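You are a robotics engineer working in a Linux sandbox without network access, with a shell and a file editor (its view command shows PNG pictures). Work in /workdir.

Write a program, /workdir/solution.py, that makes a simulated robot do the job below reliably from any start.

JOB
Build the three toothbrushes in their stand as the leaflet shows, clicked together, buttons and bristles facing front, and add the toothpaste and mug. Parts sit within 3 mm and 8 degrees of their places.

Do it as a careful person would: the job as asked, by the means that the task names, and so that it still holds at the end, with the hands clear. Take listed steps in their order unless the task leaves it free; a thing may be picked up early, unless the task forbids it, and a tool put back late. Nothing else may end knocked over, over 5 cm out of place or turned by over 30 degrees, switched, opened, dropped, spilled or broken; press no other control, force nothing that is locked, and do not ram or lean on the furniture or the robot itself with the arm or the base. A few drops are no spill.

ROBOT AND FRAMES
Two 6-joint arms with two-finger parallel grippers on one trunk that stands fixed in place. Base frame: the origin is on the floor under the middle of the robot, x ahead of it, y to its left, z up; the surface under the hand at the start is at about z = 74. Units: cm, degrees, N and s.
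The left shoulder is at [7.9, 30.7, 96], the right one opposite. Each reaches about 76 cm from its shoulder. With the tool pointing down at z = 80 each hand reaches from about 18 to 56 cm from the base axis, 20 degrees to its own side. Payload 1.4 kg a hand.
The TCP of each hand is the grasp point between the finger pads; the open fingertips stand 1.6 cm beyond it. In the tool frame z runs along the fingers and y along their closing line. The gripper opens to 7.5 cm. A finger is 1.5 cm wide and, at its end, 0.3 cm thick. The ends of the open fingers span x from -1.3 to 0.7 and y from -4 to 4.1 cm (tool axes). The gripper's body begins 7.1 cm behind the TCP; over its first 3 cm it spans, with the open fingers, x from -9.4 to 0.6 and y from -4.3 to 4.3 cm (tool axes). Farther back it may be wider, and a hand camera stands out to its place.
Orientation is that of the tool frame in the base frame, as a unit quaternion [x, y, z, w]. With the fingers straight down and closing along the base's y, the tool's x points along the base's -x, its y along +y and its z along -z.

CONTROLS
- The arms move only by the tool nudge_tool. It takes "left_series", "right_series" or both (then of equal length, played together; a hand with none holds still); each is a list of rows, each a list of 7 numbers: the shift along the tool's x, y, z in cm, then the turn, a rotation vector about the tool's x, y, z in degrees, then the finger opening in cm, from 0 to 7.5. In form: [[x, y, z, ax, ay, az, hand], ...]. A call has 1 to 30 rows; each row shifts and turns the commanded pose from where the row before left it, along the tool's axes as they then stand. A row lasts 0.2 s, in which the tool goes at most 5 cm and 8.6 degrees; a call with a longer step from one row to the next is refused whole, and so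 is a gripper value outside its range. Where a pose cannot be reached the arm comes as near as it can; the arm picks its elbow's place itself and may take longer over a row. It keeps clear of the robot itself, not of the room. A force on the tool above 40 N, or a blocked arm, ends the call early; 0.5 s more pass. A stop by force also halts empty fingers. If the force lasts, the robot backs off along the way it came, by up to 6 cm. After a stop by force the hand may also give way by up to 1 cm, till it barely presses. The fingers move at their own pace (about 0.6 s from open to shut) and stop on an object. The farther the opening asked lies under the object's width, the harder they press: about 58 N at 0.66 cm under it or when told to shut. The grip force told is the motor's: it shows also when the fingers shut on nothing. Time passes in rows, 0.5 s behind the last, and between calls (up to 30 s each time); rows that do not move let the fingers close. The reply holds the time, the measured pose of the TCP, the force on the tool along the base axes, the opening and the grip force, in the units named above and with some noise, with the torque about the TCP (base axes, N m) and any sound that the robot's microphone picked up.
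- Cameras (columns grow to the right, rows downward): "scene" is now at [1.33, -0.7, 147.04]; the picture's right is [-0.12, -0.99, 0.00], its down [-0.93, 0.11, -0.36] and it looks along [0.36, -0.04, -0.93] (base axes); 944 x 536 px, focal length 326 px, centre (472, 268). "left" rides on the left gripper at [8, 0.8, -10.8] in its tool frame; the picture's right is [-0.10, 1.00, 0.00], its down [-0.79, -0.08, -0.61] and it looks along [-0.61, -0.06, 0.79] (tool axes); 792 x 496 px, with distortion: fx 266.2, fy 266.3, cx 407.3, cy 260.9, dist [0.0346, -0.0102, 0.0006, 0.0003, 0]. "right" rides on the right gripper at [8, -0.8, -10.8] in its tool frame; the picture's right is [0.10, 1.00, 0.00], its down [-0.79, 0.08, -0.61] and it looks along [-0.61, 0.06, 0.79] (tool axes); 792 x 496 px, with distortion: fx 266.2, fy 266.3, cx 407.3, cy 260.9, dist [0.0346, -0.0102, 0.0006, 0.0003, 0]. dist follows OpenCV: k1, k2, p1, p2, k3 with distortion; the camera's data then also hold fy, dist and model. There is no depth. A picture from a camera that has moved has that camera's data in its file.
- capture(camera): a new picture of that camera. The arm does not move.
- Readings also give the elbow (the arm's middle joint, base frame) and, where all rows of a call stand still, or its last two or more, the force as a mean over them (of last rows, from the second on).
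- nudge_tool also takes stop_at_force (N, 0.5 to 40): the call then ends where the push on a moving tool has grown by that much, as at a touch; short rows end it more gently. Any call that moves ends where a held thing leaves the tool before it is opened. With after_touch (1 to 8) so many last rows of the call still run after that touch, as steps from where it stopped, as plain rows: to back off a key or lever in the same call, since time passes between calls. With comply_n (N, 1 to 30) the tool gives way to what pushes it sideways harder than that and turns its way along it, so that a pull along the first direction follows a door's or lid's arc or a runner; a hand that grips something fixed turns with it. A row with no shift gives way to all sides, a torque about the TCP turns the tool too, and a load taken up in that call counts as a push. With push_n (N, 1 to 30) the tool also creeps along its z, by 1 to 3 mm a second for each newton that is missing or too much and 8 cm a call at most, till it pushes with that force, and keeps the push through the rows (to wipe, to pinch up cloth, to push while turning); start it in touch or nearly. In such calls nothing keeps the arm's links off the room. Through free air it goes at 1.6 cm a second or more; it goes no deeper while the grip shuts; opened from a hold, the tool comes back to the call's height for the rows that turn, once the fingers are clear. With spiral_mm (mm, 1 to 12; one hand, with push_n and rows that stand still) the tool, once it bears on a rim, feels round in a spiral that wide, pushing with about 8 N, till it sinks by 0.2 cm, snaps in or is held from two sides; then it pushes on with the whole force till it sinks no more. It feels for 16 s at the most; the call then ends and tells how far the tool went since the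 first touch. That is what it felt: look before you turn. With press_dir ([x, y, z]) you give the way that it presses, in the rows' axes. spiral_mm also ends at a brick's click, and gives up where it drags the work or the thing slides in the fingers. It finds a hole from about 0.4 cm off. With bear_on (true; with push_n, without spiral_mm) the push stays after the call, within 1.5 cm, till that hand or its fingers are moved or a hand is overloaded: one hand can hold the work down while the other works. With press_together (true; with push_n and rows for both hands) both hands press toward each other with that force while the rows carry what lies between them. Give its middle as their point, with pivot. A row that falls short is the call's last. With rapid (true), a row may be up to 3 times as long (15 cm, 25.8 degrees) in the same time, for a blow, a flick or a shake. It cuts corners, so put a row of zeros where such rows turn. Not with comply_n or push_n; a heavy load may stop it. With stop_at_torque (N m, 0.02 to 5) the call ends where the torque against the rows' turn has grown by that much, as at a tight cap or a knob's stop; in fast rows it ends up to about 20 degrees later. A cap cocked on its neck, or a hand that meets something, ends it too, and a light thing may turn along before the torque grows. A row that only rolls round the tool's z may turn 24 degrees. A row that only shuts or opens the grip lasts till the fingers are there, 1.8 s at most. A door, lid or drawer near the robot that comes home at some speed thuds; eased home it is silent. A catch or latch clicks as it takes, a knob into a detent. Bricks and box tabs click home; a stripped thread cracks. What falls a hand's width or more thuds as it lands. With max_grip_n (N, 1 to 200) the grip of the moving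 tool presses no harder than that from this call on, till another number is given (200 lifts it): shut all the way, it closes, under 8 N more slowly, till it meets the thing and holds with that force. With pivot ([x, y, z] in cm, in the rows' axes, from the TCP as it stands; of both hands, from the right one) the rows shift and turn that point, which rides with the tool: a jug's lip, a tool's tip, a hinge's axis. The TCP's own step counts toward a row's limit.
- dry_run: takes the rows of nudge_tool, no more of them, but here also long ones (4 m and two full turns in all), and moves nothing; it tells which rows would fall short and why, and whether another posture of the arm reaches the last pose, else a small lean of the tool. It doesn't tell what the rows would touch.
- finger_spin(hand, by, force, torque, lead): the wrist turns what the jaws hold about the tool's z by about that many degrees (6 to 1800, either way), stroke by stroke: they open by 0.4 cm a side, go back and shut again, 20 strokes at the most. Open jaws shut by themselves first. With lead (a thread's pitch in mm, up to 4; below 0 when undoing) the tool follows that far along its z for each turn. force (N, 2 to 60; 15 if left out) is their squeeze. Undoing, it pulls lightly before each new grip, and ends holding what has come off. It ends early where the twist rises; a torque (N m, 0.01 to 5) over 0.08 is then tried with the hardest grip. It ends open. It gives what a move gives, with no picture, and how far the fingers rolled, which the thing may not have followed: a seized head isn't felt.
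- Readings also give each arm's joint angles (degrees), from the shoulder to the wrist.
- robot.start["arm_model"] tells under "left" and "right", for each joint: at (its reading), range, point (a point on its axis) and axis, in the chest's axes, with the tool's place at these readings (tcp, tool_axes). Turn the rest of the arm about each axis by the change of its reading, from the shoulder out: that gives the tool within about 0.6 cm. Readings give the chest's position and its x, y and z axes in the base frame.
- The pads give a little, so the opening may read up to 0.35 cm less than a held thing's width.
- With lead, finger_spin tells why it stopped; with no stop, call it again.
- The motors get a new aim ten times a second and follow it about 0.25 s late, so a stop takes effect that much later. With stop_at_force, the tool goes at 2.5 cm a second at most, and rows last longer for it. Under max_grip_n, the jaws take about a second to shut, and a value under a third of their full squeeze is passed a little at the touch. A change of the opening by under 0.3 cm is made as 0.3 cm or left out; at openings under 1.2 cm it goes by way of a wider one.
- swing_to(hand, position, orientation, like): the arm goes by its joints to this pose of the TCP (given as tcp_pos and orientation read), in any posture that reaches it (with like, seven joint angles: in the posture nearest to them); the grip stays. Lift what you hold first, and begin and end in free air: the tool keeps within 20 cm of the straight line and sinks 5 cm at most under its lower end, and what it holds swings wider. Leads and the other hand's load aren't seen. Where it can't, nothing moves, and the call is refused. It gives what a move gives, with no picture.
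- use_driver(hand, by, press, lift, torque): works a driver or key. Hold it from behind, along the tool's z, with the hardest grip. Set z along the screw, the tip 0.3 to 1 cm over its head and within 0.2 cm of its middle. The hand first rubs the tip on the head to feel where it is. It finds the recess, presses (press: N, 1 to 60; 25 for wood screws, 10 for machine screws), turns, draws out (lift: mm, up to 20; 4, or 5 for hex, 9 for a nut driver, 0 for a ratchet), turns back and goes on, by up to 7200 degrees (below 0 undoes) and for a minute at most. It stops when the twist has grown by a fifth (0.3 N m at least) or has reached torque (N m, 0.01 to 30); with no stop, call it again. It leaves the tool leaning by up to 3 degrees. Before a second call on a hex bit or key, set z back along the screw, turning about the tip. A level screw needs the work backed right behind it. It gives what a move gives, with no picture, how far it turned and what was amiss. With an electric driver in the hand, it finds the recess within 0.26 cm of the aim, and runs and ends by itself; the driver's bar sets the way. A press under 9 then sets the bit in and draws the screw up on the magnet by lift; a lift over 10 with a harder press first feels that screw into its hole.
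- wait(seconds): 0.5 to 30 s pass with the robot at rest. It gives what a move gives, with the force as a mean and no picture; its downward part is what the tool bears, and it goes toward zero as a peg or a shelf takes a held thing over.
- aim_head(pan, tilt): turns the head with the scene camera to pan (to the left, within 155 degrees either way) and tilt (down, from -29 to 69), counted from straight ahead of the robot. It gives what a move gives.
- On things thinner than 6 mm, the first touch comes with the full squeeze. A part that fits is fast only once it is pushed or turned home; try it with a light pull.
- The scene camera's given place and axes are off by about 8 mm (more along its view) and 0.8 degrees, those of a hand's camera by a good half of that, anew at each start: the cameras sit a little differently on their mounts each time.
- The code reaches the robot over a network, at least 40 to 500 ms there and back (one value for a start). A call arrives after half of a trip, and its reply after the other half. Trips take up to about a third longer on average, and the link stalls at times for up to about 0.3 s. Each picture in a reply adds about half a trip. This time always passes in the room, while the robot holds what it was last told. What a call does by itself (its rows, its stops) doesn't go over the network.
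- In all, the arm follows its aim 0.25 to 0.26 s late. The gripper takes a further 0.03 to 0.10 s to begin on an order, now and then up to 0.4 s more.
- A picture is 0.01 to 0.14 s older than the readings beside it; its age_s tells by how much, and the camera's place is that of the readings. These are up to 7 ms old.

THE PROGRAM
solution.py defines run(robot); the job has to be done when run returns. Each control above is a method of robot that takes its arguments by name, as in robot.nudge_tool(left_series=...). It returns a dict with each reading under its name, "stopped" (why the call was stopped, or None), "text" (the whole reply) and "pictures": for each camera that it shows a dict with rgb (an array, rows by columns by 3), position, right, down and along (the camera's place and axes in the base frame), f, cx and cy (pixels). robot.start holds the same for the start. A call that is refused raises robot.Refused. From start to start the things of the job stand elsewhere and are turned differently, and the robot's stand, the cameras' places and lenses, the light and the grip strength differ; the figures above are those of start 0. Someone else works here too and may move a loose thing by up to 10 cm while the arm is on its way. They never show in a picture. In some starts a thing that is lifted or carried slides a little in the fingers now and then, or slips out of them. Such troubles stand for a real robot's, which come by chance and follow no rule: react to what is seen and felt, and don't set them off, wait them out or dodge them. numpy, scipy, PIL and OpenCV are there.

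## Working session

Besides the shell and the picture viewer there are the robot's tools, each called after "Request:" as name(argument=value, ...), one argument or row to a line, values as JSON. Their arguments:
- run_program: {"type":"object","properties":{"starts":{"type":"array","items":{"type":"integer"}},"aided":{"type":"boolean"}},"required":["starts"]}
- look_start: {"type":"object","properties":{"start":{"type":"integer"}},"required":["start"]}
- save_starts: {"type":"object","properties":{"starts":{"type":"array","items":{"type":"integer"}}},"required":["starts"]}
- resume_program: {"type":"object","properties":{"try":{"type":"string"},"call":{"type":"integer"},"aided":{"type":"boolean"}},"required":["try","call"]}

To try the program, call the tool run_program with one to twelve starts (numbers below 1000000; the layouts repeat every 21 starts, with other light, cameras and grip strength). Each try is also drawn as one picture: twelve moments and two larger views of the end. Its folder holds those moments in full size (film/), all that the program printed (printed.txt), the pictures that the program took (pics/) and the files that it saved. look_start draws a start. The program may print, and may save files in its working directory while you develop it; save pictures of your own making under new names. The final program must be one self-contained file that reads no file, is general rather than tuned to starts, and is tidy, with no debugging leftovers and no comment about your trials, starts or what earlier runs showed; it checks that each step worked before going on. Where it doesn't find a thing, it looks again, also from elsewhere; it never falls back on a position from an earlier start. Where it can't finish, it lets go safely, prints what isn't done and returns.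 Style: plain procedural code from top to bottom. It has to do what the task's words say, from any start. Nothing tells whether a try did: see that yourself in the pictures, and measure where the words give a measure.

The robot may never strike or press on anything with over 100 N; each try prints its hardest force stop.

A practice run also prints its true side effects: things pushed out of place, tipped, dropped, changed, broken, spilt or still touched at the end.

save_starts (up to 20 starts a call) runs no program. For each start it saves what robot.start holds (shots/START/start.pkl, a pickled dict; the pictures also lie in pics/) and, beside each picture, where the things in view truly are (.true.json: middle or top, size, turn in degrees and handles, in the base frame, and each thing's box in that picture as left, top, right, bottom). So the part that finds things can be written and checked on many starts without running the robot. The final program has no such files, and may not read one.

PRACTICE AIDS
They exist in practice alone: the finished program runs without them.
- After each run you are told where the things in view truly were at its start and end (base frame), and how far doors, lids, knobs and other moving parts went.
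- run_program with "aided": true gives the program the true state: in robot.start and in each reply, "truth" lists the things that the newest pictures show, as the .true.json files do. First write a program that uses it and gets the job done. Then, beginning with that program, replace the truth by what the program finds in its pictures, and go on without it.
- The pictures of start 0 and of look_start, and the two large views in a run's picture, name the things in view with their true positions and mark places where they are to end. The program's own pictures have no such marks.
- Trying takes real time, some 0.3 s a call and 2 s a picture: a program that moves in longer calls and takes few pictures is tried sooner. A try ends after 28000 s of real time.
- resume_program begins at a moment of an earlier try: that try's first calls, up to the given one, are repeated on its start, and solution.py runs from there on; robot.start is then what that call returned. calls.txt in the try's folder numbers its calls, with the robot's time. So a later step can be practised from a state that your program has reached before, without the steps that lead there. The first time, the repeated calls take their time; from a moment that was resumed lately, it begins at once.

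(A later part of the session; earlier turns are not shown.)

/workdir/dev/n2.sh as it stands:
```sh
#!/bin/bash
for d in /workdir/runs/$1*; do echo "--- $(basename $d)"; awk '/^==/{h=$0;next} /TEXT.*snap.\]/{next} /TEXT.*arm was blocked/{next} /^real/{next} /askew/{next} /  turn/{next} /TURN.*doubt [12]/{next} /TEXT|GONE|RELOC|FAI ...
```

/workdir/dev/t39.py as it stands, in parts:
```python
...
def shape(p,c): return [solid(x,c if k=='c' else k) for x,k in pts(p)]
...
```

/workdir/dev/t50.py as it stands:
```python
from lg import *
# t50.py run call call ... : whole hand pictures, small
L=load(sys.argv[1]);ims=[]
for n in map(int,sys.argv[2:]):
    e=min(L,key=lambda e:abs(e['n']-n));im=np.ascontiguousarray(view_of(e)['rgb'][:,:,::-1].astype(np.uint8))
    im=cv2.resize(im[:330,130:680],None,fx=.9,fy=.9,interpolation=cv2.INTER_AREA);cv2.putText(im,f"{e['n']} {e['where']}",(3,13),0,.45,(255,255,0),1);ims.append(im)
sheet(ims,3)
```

Request:
run_program(
  starts=[119,121,122,123,124,125,126,127,128,129,130,131],
  aided=true,
)

```text
start 119: the program ran to its end; ended at 1106 s after 441 calls; force stops 0; side effects: none; picture: runs/039_start119/film.png
truly, at the start (base frame, cm): toothbrush stand middle [47.7, 11.2, 75.4], turned -65.0 degrees; battery sleeve middle [42.8, 43.3, 76.4], turned 23.0 degrees; toothbrush battery middle [31.7, 12.9, 76.5], turned -90.0 degrees; battery sleeve middle [67.0, 35.3, 76.4], turned 154.0 degrees; toothbrush battery middle [43.6, 38.9, 76.5], turned -19.0 degrees; battery sleeve middle [36.6, 44.3, 76.4], turned 41.0 degrees; toothbrush battery middle [26.7, -6.3, 76.5], turned 126.0 degrees; toothpaste tube middle [51.3, 49.6, 80.3], turned 166.0 degrees; tooth mug middle [52.9, 39.3, 78.2], turned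 72.0 degrees; motor unit middle [56.4, -18.5, 80.0], turned -76.0 degrees; brush head middle [50.9, -26.5, 78.5], turned -76.0 degrees; motor unit middle [57.9, -24.8, 80.0], turned -76.0 degrees; brush head middle [47.8, -13.9, 78.5], turned -76.0 degrees; motor unit middle [54.8, -12.2, 80.0], turned -76.0 degrees; brush head middle [49.4, -20.2, 78.5], turned -76.0 degrees; cell block middle [31.0, 27.0, 74.9], turned -90.0 degrees
truly, at the end (base frame, cm): toothbrush stand middle [47.7, 11.2, 75.4], turned -65.0 degrees; battery sleeve middle [42.4, 23.6, 77.2], turned -36.0 degrees; battery sleeve middle [45.0, 17.8, 77.2], turned -110.0 degrees; toothbrush battery middle [43.6, 34.9, 74.7], turned 127.0 degrees; battery sleeve middle [47.7, 12.2, 77.2], turned -5.0 degrees; toothpaste tube middle [50.3, 6.4, 81.1], turned 117.0 degrees; tooth mug middle [53.0, -0.2, 79.0], turned 22.0 degrees; motor unit middle [42.4, 23.6, 84.0], turned -66.0 degrees; brush head middle [42.2, 23.5, 91.1], turned -65.0 degrees; motor unit middle [45.0, 17.8, 84.0], turned -66.0 degrees; brush head middle [44.9, 17.7, 91.1], turned -66.0 degrees; motor unit middle [54.5, -12.1, 80.0], turned -77.0 degrees; brush head middle [49.0, -20.0, 78.5], turned -77.0 degrees; cell block middle [31.0, 27.0, 74.9], turned -90.0 degrees
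Not in place: orange battery, orange motor, orange head

start 121: the program ran to its end; ended at 1119 s after 445 calls; force stops 0; side effects: none; picture: runs/039_start121/film.png
truly, at the start (base frame, cm): toothbrush stand middle [40.4, 6.8, 75.4], turned -87.0 degrees; battery sleeve middle [20.9, 21.4, 76.4], turned 87.0 degrees; toothbrush battery middle [30.8, -3.7, 76.5], turned 136.0 degrees; battery sleeve middle [27.1, 5.5, 76.4], turned 61.0 degrees; toothbrush battery middle [55.4, 11.2, 76.5], turned -107.0 degrees; battery sleeve middle [31.8, 42.6, 76.4], turned -32.0 degrees; toothbrush battery middle [37.5, 36.3, 76.5], turned -129.0 degrees; toothpaste tube middle [58.4, 40.0, 80.3], turned 10.0 degrees; tooth mug middle [52.3, 22.8, 78.2], turned -131.0 degrees; motor unit middle [50.5, -23.9, 80.0], turned -108.0 degrees; brush head middle [41.6, -27.8, 78.5], turned -108.0 degrees; motor unit middle [48.4, -30.0, 80.0], turned -108.0 degrees; brush head middle [45.6, -15.4, 78.5], turned -108.0 degrees; motor unit middle [52.5, -17.7, 80.0], turned -108.0 degrees; brush head middle [43.6, -21.6, 78.5], turned -108.0 degrees; cell block middle [26.0, 22.0, 74.9], turned -90.0 degrees
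truly, at the end (base frame, cm): toothbrush stand middle [40.4, 6.8, 75.4], turned -87.0 degrees; battery sleeve middle [40.0, 20.3, 77.2], turned 19.0 degrees; toothbrush battery middle [40.4, 14.1, 77.7], turned 147.0 degrees; battery sleeve middle [40.4, 14.1, 77.2], turned 108.0 degrees; battery sleeve middle [40.7, 7.8, 77.2], turned -101.0 degrees; toothpaste tube middle [41.2, 1.4, 81.1], turned -86.0 degrees; tooth mug middle [41.1, -5.7, 79.0], turned -161.0 degrees; motor unit middle [40.0, 20.3, 84.0], turned -89.0 degrees; brush head middle [39.8, 20.3, 91.1], turned -87.0 degrees; motor unit middle [46.8, -30.3, 80.5], turned -111.0 degrees; brush head middle [45.5, -15.4, 78.5], turned -108.0 degrees; motor unit middle [40.7, 7.8, 84.0], turned -88.0 degrees; brush head middle [40.5, 7.8, 91.1], turned -88.0 degrees; cell block middle [26.0, 22.0, 74.9], turned -90.0 degrees
Not in place: purple motor, purple head

start 122: the program ran to its end; ended at 1903 s after 753 calls; force stops 0; side effects: none; picture: runs/039_start122/film.png
truly, at the start (base frame, cm): toothbrush stand middle [61.7, -4.0, 75.4], turned 68.0 degrees; battery sleeve middle [47.4, 12.8, 76.4], turned 46.0 degrees; toothbrush battery middle [56.2, 26.4, 76.5], turned -52.0 degrees; battery sleeve middle [41.3, 36.2, 76.4], turned -100.0 degrees; toothbrush battery middle [37.9, 25.1, 76.5], turned -61.0 degrees; battery sleeve middle [47.9, 18.4, 76.4], turned -171.0 degrees; toothbrush battery middle [48.3, 4.6, 76.5], turned -177.0 degrees; toothpaste tube middle [59.6, 37.4, 80.3], turned 101.0 degrees; tooth mug middle [66.4, 24.7, 78.2], turned 52.0 degrees; motor unit middle [48.3, -36.6, 80.0], turned -112.0 degrees; brush head middle [39.2, -40.0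, 78.5], turned -112.0 degrees; motor unit middle [45.9, -42.7, 80.0], turned -112.0 degrees; brush head middle [44.0, -28.0, 78.5], turned -112.0 degrees; motor unit middle [50.7, -30.6, 80.0], turned -112.0 degrees; brush head middle [41.6, -34.0, 78.5], turned -112.0 degrees; peg board middle [45.0, -35.4, 75.3], turned -112.0 degrees
truly, at the end (base frame, cm): toothbrush stand middle [61.6, -4.0, 75.4], turned 68.0 degrees; battery sleeve middle [56.1, -16.3, 77.2], turned 22.0 degrees; battery sleeve middle [58.6, -10.5, 77.2], turned -68.0 degrees; battery sleeve middle [60.9, -4.6, 77.2], turned -98.0 degrees; toothpaste tube middle [63.3, 1.1, 81.1], turned 67.0 degrees; tooth mug middle [66.3, 7.5, 79.0], turned 28.0 degrees; motor unit middle [56.1, -16.3, 84.0], turned 70.0 degrees; brush head middle [56.3, -16.4, 91.1], turned 68.0 degrees; motor unit middle [58.6, -10.5, 84.0], turned 66.0 degrees; brush head middle [58.8, -10.6, 91.1], turned 69.0 degrees; motor unit middle [60.9, -4.6, 84.0], turned 65.0 degrees; brush head middle [61.1, -4.7, 91.1], turned 69.0 degrees; peg board middle [44.9, -35.4, 75.3], turned -111.0 degrees
All parts are in place.

start 123: the program ran to its end; ended at 1321 s after 564 calls; force stops 0; side effects: none; picture: runs/039_start123/film.png
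truly, at the start (base frame, cm): toothbrush stand middle [42.6, -1.2, 75.4], turned -100.0 degrees; battery sleeve middle [39.9, 20.2, 76.4], turned 33.0 degrees; toothbrush battery middle [27.6, 32.6, 76.5], turned -130.0 degrees; battery sleeve middle [57.5, 21.4, 76.4], turned 29.0 degrees; toothbrush battery middle [57.5, 11.5, 76.5], turned -78.0 degrees; battery sleeve middle [67.9, 31.0, 76.4], turned -120.0 degrees; toothbrush battery middle [27.0, 1.4, 76.5], turned 3.0 degrees; toothpaste tube middle [56.2, -0.2, 80.3], turned -107.0 degrees; tooth mug middle [40.0, 27.1, 78.2], turned -89.0 degrees; motor unit middle [45.9, -30.0, 80.0], turned -53.0 degrees; brush head middle [44.0, -39.5, 78.5], turned -53.0 degrees; motor unit middle [49.8, -35.2, 80.0], turned -53.0 degrees; brush head middle [36.2, -29.1, 78.5], turned -53.0 degrees; motor unit middle [42.0, -24.8, 80.0], turned -53.0 degrees; brush head middle [40.1, -34.3, 78.5], turned -53.0 degrees; peg board middle [43.1, -32.1, 75.3], turned -53.0 degrees
truly, at the end (base frame, cm): toothbrush stand middle [42.6, -1.2, 75.4], turned -100.0 degrees; battery sleeve middle [45.5, 12.0, 77.2], turned -145.0 degrees; battery sleeve middle [44.2, 5.8, 77.2], turned 5.0 degrees; battery sleeve middle [43.1, -0.4, 77.2], turned -155.0 degrees; toothpaste tube middle [42.1, -6.6, 81.1], turned -103.0 degrees; tooth mug middle [40.3, -13.5, 79.0], turned 34.0 degrees; motor unit middle [45.5, 12.0, 84.0], turned -101.0 degrees; brush head middle [45.3, 12.1, 91.1], turned -100.0 degrees; motor unit middle [44.2, 5.8, 84.0], turned -103.0 degrees; brush head middle [44.0, 5.8, 91.1], turned -100.0 degrees; motor unit middle [43.1, -0.4, 84.0], turned -100.0 degrees; brush head middle [42.9, -0.4,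 91.1], turned -100.0 degrees; peg board middle [42.9, -32.1, 75.3], turned -53.0 degrees
All parts are in place.

start 124: the program ran to its end; ended at 1631 s after 683 calls; force stops 0; side effects: none; picture: runs/039_start124/film.png
truly, at the start (base frame, cm): toothbrush stand middle [45.0, -4.4, 75.4], turned -86.0 degrees; battery sleeve middle [62.4, 32.9, 76.4], turned -27.0 degrees; toothbrush battery middle [26.0, 19.3, 76.5], turned 133.0 degrees; battery sleeve middle [58.4, 21.2, 76.4], turned 178.0 degrees; toothbrush battery middle [28.8, -5.1, 76.5], turned 72.0 degrees; battery sleeve middle [53.8, 0.3, 76.4], turned 140.0 degrees; toothbrush battery middle [23.2, 7.0, 76.5], turned 157.0 degrees; toothpaste tube middle [35.0, 25.9, 80.3], turned 83.0 degrees; tooth mug middle [48.4, 29.2, 78.2], turned -157.0 degrees; motor unit middle [53.3, -33.1, 80.0], turned -59.0 degrees; brush head middle [50.5, -42.3, 78.5], turned -59.0 degrees; motor unit middle [56.6, -38.6, 80.0], turned -59.0 degrees; brush head middle [43.8, -31.2, 78.5], turned -59.0 degrees; motor unit middle [50.0, -27.5, 80.0], turned -59.0 degrees; brush head middle [47.1, -36.8, 78.5], turned -59.0 degrees; cell block middle [31.0, 12.0, 74.9], turned -90.0 degrees
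truly, at the end (base frame, cm): toothbrush stand middle [45.0, -4.4, 75.4], turned -86.0 degrees; battery sleeve middle [44.4, 9.0, 77.2], turned -40.0 degrees; battery sleeve middle [44.9, 2.7, 77.2], turned 139.0 degrees; battery sleeve middle [45.4, -3.5, 77.2], turned 139.0 degrees; toothpaste tube middle [45.7, -9.8, 81.1], turned 93.0 degrees; tooth mug middle [45.9, -16.9, 79.0], turned 162.0 degrees; motor unit middle [44.4, 9.0, 84.0], turned -86.0 degrees; brush head middle [44.2, 9.0, 91.1], turned -86.0 degrees; motor unit middle [44.9, 2.7, 84.0], turned -88.0 degrees; brush head middle [44.7, 2.7, 91.1], turned -85.0 degrees; motor unit middle [45.4, -3.5, 84.0], turned -80.0 degrees; brush head middle [45.2, -3.5, 91.1], turned -88.0 degrees; peg board middle [50.0, -34.8, 75.3], turned -59.0 degrees
All parts are in place.

start 125: the program ran to its end; ended at 1182 s after 460 calls; force stops 0; side effects: none; picture: runs/039_start125/film.png
truly, at the start (base frame, cm): toothbrush stand middle [49.9, -6.4, 75.4], turned -94.0 degrees; battery sleeve middle [66.0, 10.4, 76.4], turned 70.0 degrees; toothbrush battery middle [30.0, 0.4, 76.5], turned -66.0 degrees; battery sleeve middle [75.7, 28.2, 76.4], turned -4.0 degrees; toothbrush battery middle [40.1, -13.7, 76.5], turned -87.0 degrees; battery sleeve middle [46.5, 36.6, 76.4], turned 22.0 degrees; toothbrush battery middle [31.2, -21.5, 76.5], turned 33.0 degrees; toothpaste tube middle [62.9, 4.6, 80.3], turned 2.0 degrees; tooth mug middle [52.3, 19.1, 78.2], turned -167.0 degrees; brush head middle [44.0, -41.4, 78.5], turned -113.0 degrees; motor unit middle [50.6, -44.3, 80.0], turned -113.0 degrees; brush head middle [49.1, -29.5, 78.5], turned -113.0 degrees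; motor unit middle [55.7, -32.3, 80.0], turned -113.0 degrees; brush head middle [46.5, -35.5, 78.5], turned -113.0 degrees; peg board middle [49.9, -36.9, 75.3], turned -113.0 degrees; cell block middle [36.0, 7.0, 74.9], turned -90.0 degrees
truly, at the end (base frame, cm): toothbrush stand middle [49.9, -6.4, 75.4], turned -94.0 degrees; battery sleeve middle [51.1, 7.0, 77.2], turned 101.0 degrees; battery sleeve middle [50.7, 0.8, 77.2], turned 50.0 degrees; toothbrush battery middle [50.7, 0.8, 77.7], turned -81.0 degrees; battery sleeve middle [50.3, -5.6, 77.2], turned -17.0 degrees; toothpaste tube middle [50.0, -11.9, 81.1], turned 87.0 degrees; tooth mug middle [49.1, -18.9, 79.0], turned -156.0 degrees; motor unit middle [51.1, 7.0, 84.0], turned -98.0 degrees; brush head middle [50.9, 7.0, 91.1], turned -94.0 degrees; motor unit middle [72.6, 9.2, 75.2], turned 174.0 degrees; brush head middle [48.9, -29.5, 78.5], turned -113.0 degrees; motor unit middle [50.3, -5.6, 84.0], turned -95.0 degrees; brush head middle [50.1, -5.6, 91.1], turned -94.0 degrees; peg board middle [49.7, -36.9, 75.3], turned -113.0 degrees
Not in place: purple motor, purple head

start 126: the program ran to its end; ended at 1527 s after 633 calls; force stops 0; side effects: none; picture: runs/039_start126/film.png
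truly, at the start (base frame, cm): toothbrush stand middle [44.7, -14.9, 75.4], turned -151.0 degrees; battery sleeve middle [54.1, 36.6, 76.4], turned 113.0 degrees; toothbrush battery middle [58.0, 9.4, 76.5], turned 178.0 degrees; battery sleeve middle [47.0, 29.5, 76.4], turned 59.0 degrees; toothbrush battery middle [61.4, 14.2, 76.5], turned -67.0 degrees; battery sleeve middle [46.4, 5.1, 76.4], turned -149.0 degrees; toothbrush battery middle [43.2, 10.4, 76.5], turned 29.0 degrees; toothpaste tube middle [45.3, 41.0, 80.3], turned 30.0 degrees; tooth mug middle [54.7, 3.1, 78.2], turned -157.0 degrees; motor unit middle [49.9, -43.6, 80.0], turned -101.0 degrees; brush head middle [41.6, -48.7, 78.5], turned -101.0 degrees; motor unit middle [48.7, -50.0, 80.0], turned -101.0 degrees; brush head middle [44.1, -35.9, 78.5], turned -101.0 degrees; motor unit middle [51.1, -37.2, 80.0], turned -101.0 degrees; brush head middle [42.9, -42.3, 78.5], turned -101.0 degrees; peg board middle [46.5, -43.0, 75.3], turned -101.0 degrees
truly, at the end (base frame, cm): toothbrush stand middle [44.7, -14.9, 75.4], turned -151.0 degrees; battery sleeve middle [56.7, -8.8, 77.2], turned 43.0 degrees; battery sleeve middle [51.3, -11.8, 77.2], turned 13.0 degrees; battery sleeve middle [45.7, -14.8, 77.2], turned -166.0 degrees; toothpaste tube middle [40.1, -17.9, 81.1], turned 28.0 degrees; tooth mug middle [33.8, -21.0, 79.0], turned -128.0 degrees; motor unit middle [56.7, -8.8, 84.0], turned -156.0 degrees; brush head middle [56.6, -8.6, 91.1], turned -154.0 degrees; motor unit middle [51.3, -11.8, 84.0], turned -156.0 degrees; brush head middle [51.2, -11.7, 91.1], turned -152.0 degrees; motor unit middle [45.7, -14.8, 84.0], turned -155.0 degrees; brush head middle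 [45.6, -14.6, 91.1], turned -152.0 degrees; peg board middle [46.4, -42.7, 75.3], turned -97.0 degrees
All parts are in place.

start 127: the program ran to its end; ended at 1519 s after 576 calls; force stops 0; side effects: none; picture: runs/039_start127/film.png
truly, at the start (base frame, cm): toothbrush stand middle [47.0, 0.7, 75.4], turned -103.0 degrees; battery sleeve middle [36.1, 22.1, 76.4], turned -6.0 degrees; toothbrush battery middle [34.2, 1.4, 76.5], turned -105.0 degrees; battery sleeve middle [33.5, 38.8, 76.4], turned 37.0 degrees; toothbrush battery middle [51.6, 26.9, 76.5], turned -78.0 degrees; battery sleeve middle [49.7, 52.5, 76.4], turned -126.0 degrees; toothbrush battery middle [54.0, 21.3, 76.5], turned 13.0 degrees; toothpaste tube middle [57.8, 28.4, 80.3], turned -147.0 degrees; tooth mug middle [56.6, 36.2, 78.2], turned 174.0 degrees; motor unit middle [44.6, -30.3, 80.0], turned -87.0 degrees; brush head middle [37.7, -37.2, 78.5], turned -87.0 degrees; motor unit middle [44.9, -36.8, 80.0], turned -87.0 degrees; brush head middle [37.0, -24.2, 78.5], turned -87.0 degrees; motor unit middle [44.2, -23.8, 80.0], turned -87.0 degrees; brush head middle [37.4, -30.7, 78.5], turned -87.0 degrees; cell block middle [31.0, 17.0, 74.9], turned -90.0 degrees
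truly, at the end (base frame, cm): toothbrush stand middle [47.0, 0.8, 75.4], turned -103.0 degrees; battery sleeve middle [50.6, 13.8, 77.2], turned 2.0 degrees; battery sleeve middle [49.0, 7.6, 77.2], turned -28.0 degrees; battery sleeve middle [47.5, 1.5, 77.2], turned -180.0 degrees; toothpaste tube middle [46.0, -4.6, 81.1], turned -99.0 degrees; tooth mug middle [44.0, -11.3, 79.0], turned -179.0 degrees; motor unit middle [50.6, 13.8, 84.0], turned -105.0 degrees; brush head middle [50.4, 13.9, 91.1], turned -104.0 degrees; motor unit middle [49.0, 7.6, 84.0], turned -106.0 degrees; brush head middle [48.8, 7.7, 91.1], turned -103.0 degrees; motor unit middle [47.5, 1.5, 84.0], turned -106.0 degrees; brush head middle [47.3, 1.5, 91.1], turned -105.0 degrees; peg board middle [40.7, -30.5, 75.3], turned -87.0 degrees
All parts are in place.

start 128: the program ran to its end; ended at 1356 s after 593 calls; force stops 0; side effects: tooth paste on the floor; picture: runs/039_start128/film.png
truly, at the start (base frame, cm): toothbrush stand middle [66.7, -3.9, 75.4], turned -102.0 degrees; battery sleeve middle [41.2, -0.6, 76.4], turned 58.0 degrees; toothbrush battery middle [54.6, -1.7, 76.5], turned 159.0 degrees; battery sleeve middle [50.0, 28.1, 76.4], turned -124.0 degrees; toothbrush battery middle [47.8, 22.1, 76.5], turned 39.0 degrees; battery sleeve middle [46.6, 4.8, 76.4], turned 142.0 degrees; toothbrush battery middle [53.3, 7.2, 76.5], turned -148.0 degrees; toothpaste tube middle [38.7, 35.7, 80.3], turned -140.0 degrees; tooth mug middle [59.6, 20.5, 78.2], turned -93.0 degrees; motor unit middle [49.7, -21.8, 80.0], turned -108.0 degrees; brush head middle [40.9, -25.8, 78.5], turned -108.0 degrees; motor unit middle [47.7, -28.0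, 80.0], turned -108.0 degrees; brush head middle [44.9, -13.4, 78.5], turned -108.0 degrees; motor unit middle [51.8, -15.7, 80.0], turned -108.0 degrees; brush head middle [42.9, -19.6, 78.5], turned -108.0 degrees; peg board middle [46.4, -20.8, 75.3], turned -108.0 degrees
truly, at the end (base frame, cm): toothbrush stand middle [66.7, -3.9, 75.4], turned -102.0 degrees; battery sleeve middle [70.0, 9.3, 77.2], turned 91.0 degrees; battery sleeve middle [68.7, 3.0, 77.2], turned 64.0 degrees; battery sleeve middle [67.3, -3.0, 77.2], turned 123.0 degrees; tooth mug middle [64.1, -16.1, 79.0], turned -106.0 degrees; motor unit middle [70.0, 9.3, 84.0], turned -104.0 degrees; brush head middle [69.8, 9.3, 91.1], turned -103.0 degrees; motor unit middle [68.7, 3.0, 84.0], turned -99.0 degrees; brush head middle [68.5, 3.1, 91.1], turned -102.0 degrees; motor unit middle [67.3, -3.0, 84.0], turned -105.0 degrees; brush head middle [67.1, -3.0, 91.1], turned -102.0 degrees
Not in place: tube

start 129: the program ran to its end; ended at 1414 s after 534 calls; force stops 0; side effects: none; picture: runs/039_start129/film.png
truly, at the start (base frame, cm): toothbrush stand middle [46.8, -2.4, 75.4], turned -83.0 degrees; battery sleeve middle [61.3, 13.0, 76.4], turned 161.0 degrees; toothbrush battery middle [25.5, 11.6, 76.5], turned -44.0 degrees; battery sleeve middle [49.6, 40.8, 76.4], turned 60.0 degrees; toothbrush battery middle [31.3, 24.9, 76.5], turned 168.0 degrees; battery sleeve middle [56.8, 28.7, 76.4], turned 133.0 degrees; toothbrush battery middle [55.8, 6.1, 76.5], turned 105.0 degrees; toothpaste tube middle [35.7, 43.3, 80.3], turned -147.0 degrees; tooth mug middle [47.3, 25.1, 78.2], turned 7.0 degrees; motor unit middle [47.0, -36.3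, 80.0], turned -92.0 degrees; brush head middle [39.6, -42.5, 78.5], turned -92.0 degrees; motor unit middle [46.8, -42.8, 80.0], turned -92.0 degrees; brush head middle [40.1, -29.5, 78.5], turned -92.0 degrees; motor unit middle [47.3, -29.8, 80.0], turned -92.0 degrees; brush head middle [39.8, -36.0, 78.5], turned -92.0 degrees; cell block middle [31.0, 12.0, 74.9], turned -90.0 degrees
truly, at the end (base frame, cm): toothbrush stand middle [46.8, -2.4, 75.4], turned -83.0 degrees; battery sleeve middle [45.6, 11.0, 77.2], turned 141.0 degrees; battery sleeve middle [46.3, 4.8, 77.2], turned 23.0 degrees; battery sleeve middle [47.1, -1.4, 77.2], turned 111.0 degrees; toothpaste tube middle [47.9, -7.8, 81.1], turned 95.0 degrees; tooth mug middle [48.2, -14.8, 79.0], turned 20.0 degrees; motor unit middle [45.6, 11.0, 84.0], turned -83.0 degrees; brush head middle [45.4, 11.0, 91.1], turned -85.0 degrees; motor unit middle [46.3, 4.8, 84.0], turned -85.0 degrees; brush head middle [46.1, 4.8, 91.1], turned -87.0 degrees; motor unit middle [47.1, -1.4, 84.0], turned -83.0 degrees; brush head middle [46.9, -1.4, 91.1], turned -82.0 degrees; peg board middle [43.2, -36.2, 75.3], turned -92.0 degrees
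All parts are in place.

start 130: the program ran to its end; ended at 1223 s after 485 calls; force stops 0; side effects: none; picture: runs/039_start130/film.png
truly, at the start (base frame, cm): toothbrush stand middle [47.1, -2.4, 75.4], turned 90.0 degrees; battery sleeve middle [24.1, 2.5, 76.4], turned 127.0 degrees; toothbrush battery middle [49.6, 46.2, 76.5], turned 149.0 degrees; battery sleeve middle [55.0, -1.4, 76.4], turned -4.0 degrees; toothbrush battery middle [32.1, -17.0, 76.5], turned 63.0 degrees; battery sleeve middle [30.9, 26.3, 76.4], turned -86.0 degrees; toothbrush battery middle [37.2, 10.9, 76.5], turned 168.0 degrees; toothpaste tube middle [55.9, 33.8, 80.3], turned 47.0 degrees; tooth mug middle [49.6, 22.4, 78.2], turned 54.0 degrees; motor unit middle [55.9, -33.2, 80.0], turned -87.0 degrees; brush head middle [49.1, -40.1, 78.5], turned -87.0 degrees; motor unit middle [56.3, -39.7, 80.0], turned -87.0 degrees; brush head middle [48.3, -27.1, 78.5], turned -87.0 degrees; motor unit middle [55.5, -26.7, 80.0], turned -87.0 degrees; brush head middle [48.7, -33.6, 78.5], turned -87.0 degrees; cell block middle [31.0, 12.0, 74.9], turned -90.0 degrees
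truly, at the end (base frame, cm): toothbrush stand middle [47.1, -2.4, 75.4], turned 90.0 degrees; battery sleeve middle [46.8, -16.0, 77.2], turned -72.0 degrees; toothbrush battery middle [46.7, -3.3, 77.7], turned 88.0 degrees; battery sleeve middle [46.8, -9.6, 77.2], turned -15.0 degrees; battery sleeve middle [46.7, -3.3, 77.2], turned -45.0 degrees; toothpaste tube middle [46.6, 2.9, 81.1], turned -93.0 degrees; tooth mug middle [47.0, 10.0, 79.0], turned 38.0 degrees; motor unit middle [46.8, -16.0, 84.0], turned 91.0 degrees; brush head middle [47.0, -16.0, 91.1], turned 90.0 degrees; motor unit middle [46.8, -9.6, 84.0], turned 91.0 degrees; brush head middle [47.0, -9.6, 91.1], turned 89.0 degrees; motor unit middle [56.7, -10.9, 77.0], turned 89.0 degrees; brush head middle [48.6, -33.7, 78.5], turned -86.0 degrees
Not in place: orange motor, orange head

start 131: the program ran to its end; ended at 1298 s after 516 calls; force stops 0; side effects: none; picture: runs/039_start131/film.png
truly, at the start (base frame, cm): toothbrush stand middle [49.5, 0.7, 75.4], turned -88.0 degrees; battery sleeve middle [60.0, -1.1, 76.4], turned -179.0 degrees; toothbrush battery middle [30.5, -10.9, 76.5], turned 177.0 degrees; battery sleeve middle [36.1, 27.2, 76.4], turned 102.0 degrees; toothbrush battery middle [41.9, 8.4, 76.5], turned 19.0 degrees; battery sleeve middle [41.5, 12.9, 76.4], turned 28.0 degrees; toothbrush battery middle [52.8, 36.1, 76.5], turned 44.0 degrees; toothpaste tube middle [70.9, 22.1, 80.3], turned -45.0 degrees; tooth mug middle [43.7, 27.0, 78.2], turned 41.0 degrees; motor unit middle [56.3, -38.4, 80.0], turned -103.0 degrees; brush head middle [47.8, -43.1, 78.5], turned -103.0 degrees; motor unit middle [54.8, -44.7,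 80.0], turned -103.0 degrees; brush head middle [50.7, -30.4, 78.5], turned -103.0 degrees; motor unit middle [57.8, -32.1, 80.0], turned -103.0 degrees; brush head middle [49.3, -36.8, 78.5], turned -103.0 degrees; cell block middle [36.0, 12.0, 74.9], turned -90.0 degrees
truly, at the end (base frame, cm): toothbrush stand middle [49.5, 0.7, 75.4], turned -88.0 degrees; battery sleeve middle [49.3, 14.1, 77.2], turned -164.0 degrees; battery sleeve middle [49.7, 7.9, 77.2], turned 76.0 degrees; battery sleeve middle [49.9, 1.5, 77.2], turned 76.0 degrees; toothpaste tube middle [50.2, -4.8, 81.1], turned -89.0 degrees; tooth mug middle [49.9, -11.9, 79.0], turned -3.0 degrees; motor unit middle [49.3, 14.1, 84.0], turned -91.0 degrees; brush head middle [49.1, 14.1, 91.1], turned -88.0 degrees; motor unit middle [49.7, 7.9, 84.0], turned -91.0 degrees; brush head middle [49.5, 7.9, 91.1], turned -88.0 degrees; motor unit middle [49.9, 1.5, 84.0], turned -89.0 degrees; brush head middle [50.1, 1.5, 91.1], turned 94.0 degrees; peg board middle [52.4, -37.6, 75.3], turned -103.0 degrees
All parts are in place.
```

```bash
cd /workdir/dev; for s in 119 121 125 128 130 131; do ./n2.sh 039_start$s 135 60 | grep -v "^  GONE\|ROUTE" | tail -n +1 | awk -v s=$s 'NR==1||1' > o_$s.txt; done; (head -1 o_119.txt; grep -A22 "== battery.o" o_119.txt | head -24); (head -1 o_121.txt; grep -A16 "== motor.p" o_121.txt| head -18);  (head -1 o_125.txt; grep -A12 "== motor.p" o_125.txt| head -14); (head -1 o_128.txt; grep -A16 "== tube" o_128.txt| head -18); (head -1 o_130.txt; grep -A12 "== motor.o" o_130.txt| head -14); (head -1 o_131.txt; grep -A22 "== head.o" o_131.txt| head -24)
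```

```text
--- 039_start119
== battery.o left head 5 pitch 20 cost 0.0   call 211
  DROPPED battery.o row 6 at [48.21 27.15 83.14]
  SEARCH battery.o
  RELOCATE 225 battery.o True [62.67 33.8  74.7 ] tilt 90 to -43 |true [-0.07 -0.06 -0.  ] z73.8 t90
  INSPECT 230 battery.o True [63.16 34.02 74.95] tilt 96 to -44 |true [-0.56 -0.28 -0.25] z73.8 t90
== battery.o left head 40 pitch 45 cost 30.2 FALLEN rel 90 level 2.5 open 5.7 relay [44.   50.45] tilt 90 call 231
  TAKE FAILED width 5.72
  STALL battery.o 1
== battery.o left head 61 pitch 30 cost 63.2 FALLEN rel 100 level 2.2 open 5.7 relay [45.73 37.73] tilt 90 call 244
  INSPECT 267 battery.o True [44.35 36.76 74.85] tilt 94 to -144 |true [-0.26 -0.83 -0.15] z73.7 t90
== battery.o left head 36 pitch 42 cost 13.1 FALLEN rel 52 level 4.4 open 3.4 relay [38. 36.] tilt 0 call 268
  TAKE FAILED width 3.4
  STALL battery.o 2
== battery.o left head 37 pitch 41 cost 15.7 FALLEN rel 52 level 4.4 open 3.4 relay [38. 36.] tilt 0 call 275
  TAKE FAILED width 3.4
  STALL battery.o 3
== battery.o left head 37 pitch 41 cost 18.3 FALLEN rel 52 level 4.4 open 3.4 relay [38. 36.] tilt 0 call 282
  TAKE FAILED width 3.4
  STALL battery.o 4
--- 039_start121
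== motor.p right head 26 pitch 37 cost 0.9   call 253
   # 260 TEXT ['stopped in row 7 (right hand): the held thing left the tool; the commanded pose is now the measured one']
  LOAD GONE 261 0
  TAKE FAILED width 4.22
  STALL motor.p 1
  SEARCH motor.p
  RELOCATE 267 motor.p True [ 49.86 -34.71  76.05] tilt 90 to -59 |true [-3.47  3.27  4.45] z75.1 t16 y-143
  INSPECT 272 motor.p True [ 46.11 -31.64  80.78] tilt 17 to -170 |true [ 0.3   0.23 -0.28] z75.1 t16 y158
  STALL motor.p 2
== motor.o right head 11 pitch 30 cost 0.3   call 274
  STALL motor.p 3
  STALL motor.p 4
== tube.b left head 11 pitch 20 cost 4.7   call 389
  NOT HOME 418
== tube.b right head 87 pitch 30 cost 4.9   call 419
--- 039_start125
== motor.p right head 37 pitch 30 cost 1.9   call 320
   # 332 TEXT ['heard: thud']
  DROPPED motor.p row 16 at [56.66 -6.39 90.23]
  SEARCH motor.p
  RELOCATE 337 motor.p True [73.77  9.89 75.25] tilt 90 to 95 |true [-0.64  0.21 -0.05] z73.3 t91 y2
  INSPECT 343 motor.p True [73.16 10.11 75.37] tilt 91 to 94 |true [-0.03 -0.01 -0.17] z73.3 t91 y2
== motor.p left head -108 pitch 29 cost 58.4 FALLEN rel 55 level 7.4 open 3.1 relay [44. 24.] tilt 0 call 344
  TAKE FAILED width 3.12
  STALL motor.p 1
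== motor.p left head -109 pitch 29 cost 67.2 FALLEN rel 55 level 7.4 open 3.1 relay [44. 24.] tilt 0 call 353
  RELOCATE 355 motor.p True [74.15  8.23 75.26] tilt 90 to 82 |true [-0.52  1.57 -0.06] z73.3 t91 y2
  TAKE FAILED width 3.12
  STALL motor.p 2
  INSPECT 361 motor.p True [73.79 10.   75.36] tilt 90 to 84 |true [-0.17 -0.2  -0.16] z73.3 t91 y1
--- 039_start128
== tube.b left head 39 pitch 20 cost 25.1  relay [44. 30.] tilt 0 call 448
  DROPPED tube.b row 11 at [42.02 31.76 87.76]
   # 458 TEXT ['heard: thud, thud']
  SEARCH tube.b
  RELOCATE 463 tube.b False None 
  RELOCATE 465 tube.b False None 
  RELOCATE 467 tube.b False None 
  RELOCATE 469 tube.b False None 
  RELOCATE 471 tube.b False None 
  RELOCATE 474 tube.b False None 
  RELOCATE 476 tube.b False None 
  RELOCATE 478 tube.b False None 
  RELOCATE 480 tube.b False None 
  RELOCATE 482 tube.b False None 
  RELOCATE 484 tube.b False None 
  STALL tube.b 1
  SEARCH tube.b
--- 039_start130
== motor.o right head -72 pitch 30 cost 1.4   call 272
  DROPPED motor.o row 25 at [ 51.7  -10.6   89.62]
   # 286 TEXT ['right hand out of reach, approached as far as the arm can: row 4 (row 4: joint 4 at its end (1 is at the shoulder); sho
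  SEARCH motor.o
  RELOCATE 290 motor.o True [ 58.7  -10.88  75.25] tilt 90 to 4 |true [-3.29  0.08  1.75] z73.7 t69 y-5
  INSPECT 296 motor.o True [ 55.2  -10.66  77.05] tilt 69 to 4 |true [ 0.2  -0.12 -0.05] z73.7 t69 y-1
  STALL motor.o 1
  STALL motor.o 2
== motor.t right head -72 pitch 30 cost 1.5   call 299
  STALL motor.o 3
  STALL motor.o 4
== head.p right head 4 pitch 20 cost 6.5  relay [ 38. -24.] tilt 0 call 373
  DROPPED head.p row 12 at [ 43.12 -25.82  79.83]
--- 039_start131
== head.o right head -14 pitch 37 cost 0.9   call 337
  DROPPED head.o row 13 at [54.07 -6.71 91.87]
  SEARCH head.o
  RELOCATE 351 head.o True [54.02 -8.84 80.55] tilt 0 to 102 |true [ 0.52 -0.06 -0.05] z76.8 t0 y-173
  INSPECT 359 head.o True [54.63 -9.01 80.55] tilt 0 to 0 |true [-0.09  0.11 -0.05] z76.8 t0 y-2
  TURN 378 head.o doubt 3.8 |true [-0.09  0.11 -0.05] z76.8 t0 y144
== tube.b left head -45 pitch 58 cost 13.4  relay [ 50. -24.] tilt 0 call 445
   # 455 TEXT ['heard: thud']
  DROPPED tube.b row 18 at [ 53.09 -17.43 100.03]
  SEARCH tube.b
  RELOCATE 462 tube.b True [ 43.21 -21.83  75.6 ] tilt 90 to -176 |true [ 0.26 -0.39 -0.3 ] z72.5 t95 y6
  INSPECT 469 tube.b True [ 43.49 -22.26  75.4 ] tilt 94 to -172 |true [-0.02  0.04 -0.1 ] z72.5 t95 y1
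```

```bash
cd /workdir/dev; grep "turn \|TURN\|askew\|== head.o" /workdir/runs/039_start131/notes.txt | cut -c1-130; awk '/== tube/,/SEARCH/' /workdir/runs/039_start128/notes.txt | cut -c1-150 | head -14; sed -n '455,463p' /workdir/runs/039_start128/calls.txt;  awk '/== battery.o.*call 231/,/STALL battery.o 3/' /workdir/runs/039_start119/notes.txt | grep "see\|==\|TEXT" | cut -c1-130; python3 t90.py 039_start130 297 motor.o
```

```text
  turn 211 tube.b off -136.7 doubt 1.9 |true [-0.13  0.15 -0.  ] z74.0 t0 y-0
  TURN 211 tube.b doubt 1.9 |true [-0.13  0.15 -0.  ] z74.0 t0 y-0
  askew 312 head.t 0.33 None |true [-0.33 -0.11  0.1 ] z87.3 t0 y0
  askew 336 head.p 0.86 0.2 |true [-0.25 -0.01  0.1 ] z87.3 t0 y0
== head.o right head -14 pitch 37 cost 0.9   call 337
  turn 364 head.o off -148.5 doubt 3.8 |true [-0.09  0.11 -0.05] z76.8 t0 y144
  turn 368 head.o off 74.9 doubt 6.7 |true [-0.09  0.11 -0.05] z76.8 t0 y-79
  turn 372 head.o None
  turn 374 head.o None
  turn 376 head.o off -125.9 doubt 4.5 |true [-0.09  0.11 -0.05] z76.8 t0 y122
  turn 378 head.o None
  TURN 378 head.o doubt 3.8 |true [-0.09  0.11 -0.05] z76.8 t0 y144
== head.o right head 34 pitch 20 cost 6.3  relay [38. -6.] tilt 0 call 379
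== head.o left head -90 pitch 30 cost 0.6   call 396
  askew 422 head.o 0.55 None |true [ 0.23 -0.11  0.1 ] z87.3 t0 y-178
  turn 491 tube.b off -91.3 doubt 1.6 |true [0.24 0.16 0.  ] z74.0 t0 y-1
  TURN 491 tube.b doubt 1.6 |true [0.24 0.16 0.  ] z74.0 t0 y-1
== tube.b left head 39 pitch 20 cost 25.1  relay [44. 30.] tilt 0 call 448
  see 450 True 0.74 0.74 0.74 [-0.3   0.26  0.   -0.69] |true [ 0.45  0.09 -0.  ] z74.0 t0 y1
  see 452 True 0.90 0.90 0.90 [-0.02 -0.01 -0.   -0.98] |true [0.46 0.09 0.  ] z74.0 t0 y2
  grip 453 1.15 17.7
  load 455 w 1.15 0.94 foot [ 0.02 -0.03  0.03] rot [-0.38  0.04  0.65] |true [ 0.44  0.04 -0.06] z76.5 t1 y1
  route 456 3.5 top 13.6 gaps [1.64 1.08 1.08]
  DROPPED tube.b row 11 at [42.02 31.76 87.76]
   # 458 TEXT ['heard: thud, thud']
  END True placed False
  SEARCH tube.b
455 1076.4 s capture
456 1076.6 s capture
457 1080.6 s nudge_tool
458 1082.0 s nudge_tool
459 1083.5 s nudge_tool
460 1085.5 s nudge_tool
461 1085.5 s capture
462 1089.5 s nudge_tool
463 1089.7 s capture
== battery.o left head 40 pitch 45 cost 30.2 FALLEN rel 90 level 2.5 open 5.7 relay [44.   50.45] tilt 90 call 231
  see 233 True 0.84 0.71 0.82 [-0.76 -0.16  0.02 -0.65] |true [ 0.03 -0.33 -0.28] z73.8 t90
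  see 235 True 0.74 0.55 0.56 [ 0.11  0.15 -0.27 -0.48] |true [-0.2  -0.65 -0.05] z73.8 t90
  see 237 True 0.63 0.66 0.62 [ 0.02  0.14 -0.08 -0.56] |true [-0.36 -1.03  0.02] z73.8 t90
  see 239 True 0.65 0.67 0.63 [-0.23  0.14  0.01 -0.14] |true [-0.16 -1.23  0.  ] z73.8 t90
  see 241 True 0.72 0.61 0.64 [ 0.39  0.59 -0.1   0.21] |true [-0.5  -1.72  0.1 ] z73.8 t90
== battery.o left head 61 pitch 30 cost 63.2 FALLEN rel 100 level 2.2 open 5.7 relay [45.73 37.73] tilt 90 call 244
  see 246 True 0.16 0.81 0.84 [-0.07 -0.79  0.    1.48] |true [-0.18 -0.51  0.1 ] z73.7 t90
  see 248 True 0.84 0.77 0.73 [-0.04 -0.24  0.08 -0.37] |true [-0.28 -0.41  0.  ] z73.7 t90
  see 250 True 0.63 0.64 0.66 [-0.01  0.11 -0.    0.18] |true [-0.2  -0.44 -0.  ] z73.7 t90
== battery.o left head 36 pitch 42 cost 13.1 FALLEN rel 52 level 4.4 open 3.4 relay [38. 36.] tilt 0 call 268
  see 270 True 0.53 0.57 0.59 [-0.32 -0.55 -0.01 -0.07] |true [ 0.03 -0.24 -0.14] z73.7 t90
  see 272 False 0.51 0.50 0.51 [0. 0. 0. 0.] |true [ 0.03 -0.24 -0.14] z73.7 t90
  see 272 False 0.54 0.51 0.41 [0. 0. 0. 0.] |true [ 0.03 -0.24 -0.14] z73.7 t90
== battery.o left head 37 pitch 41 cost 15.7 FALLEN rel 52 level 4.4 open 3.4 relay [38. 36.] tilt 0 call 275
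  see 277 True 0.65 0.65 0.69 [ 0.    0.05 -0.01  0.01] |true [ 0.03 -0.29 -0.14] z73.7 t90
  see 279 False 0.47 0.45 0.53 [ 0.  0.  0. -0.] |true [ 0.03 -0.29 -0.14] z73.7 t90
  see 279 False 0.51 0.37 0.53 [ 0.  0.  0. -0.] |true [ 0.03 -0.29 -0.14] z73.7 t90
at 302 [ 55.2  -10.66  77.05] 68.59775207220423 axis [0.93 0.07 0.36]
   stand None [45.85 -2.23 74.  ] 90 [ 0.32  2.74  5.15  7.66 10.2 ]
   leaflet None [58.   5.5 74. ] -92 [6.94 4.89 3.08 1.27 0.14]
   sleeve teal [ 45.37 -15.7   74.8 ] 120 [ 5.65  7.67  9.85 12.12 14.43]
   sleeve purple [45.45 -9.41 74.8 ] 0 [ 3.98  6.28  8.63 11.01 13.41]
   sleeve orange [45.39 -3.25 74.73] 45 [ 8.04  9.4  11.1  13.   15.05]
   battery teal [ 45.38 -15.73  75.2 ] -30 [ 6.16  8.18 10.36 12.62 14.93]
   battery purple [45.41 -9.43 75.2 ] -15 [ 4.52  6.81  9.17 11.55 13.94]
   battery orange [45.44 -3.13 75.2 ] -60 [ 8.61  9.95 11.63 13.52 15.55]
   motor purple [45.41 -9.43 78.8 ] 90 [ 5.39  6.82  8.79 11.03 13.39]
finite takes [ 5 13] min [6.29 3.38]
left room ok 11 best room 39.3
   best gaps [ 0.64  0.51  0.25  0.25  0.25 -2.41]
right room ok 37 best room 61.1
   best gaps [0.64 0.51 0.5  0.44 0.31 0.25]
None
```

```bash
cd /workdir/dev; python3 t50.py 039_start119 270 272 274; cp a.png b.png; python3 t50.py 039_start131 362 366 370 373 375 378; python3 - <<'E'
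import cv2,numpy as np
a=cv2.imread('/workdir/dev/a.png');b=cv2.imread('/workdir/dev/b.png');w=max(a.shape[1],b.shape[1])
p=lambda x:np.pad(x,((0,0),(0,w-x.shape[1]),(0,0)))
cv2.imwrite('/workdir/dev/a.png',np.vstack([p(b),p(a)]))
E
```

```text
(no output)
```

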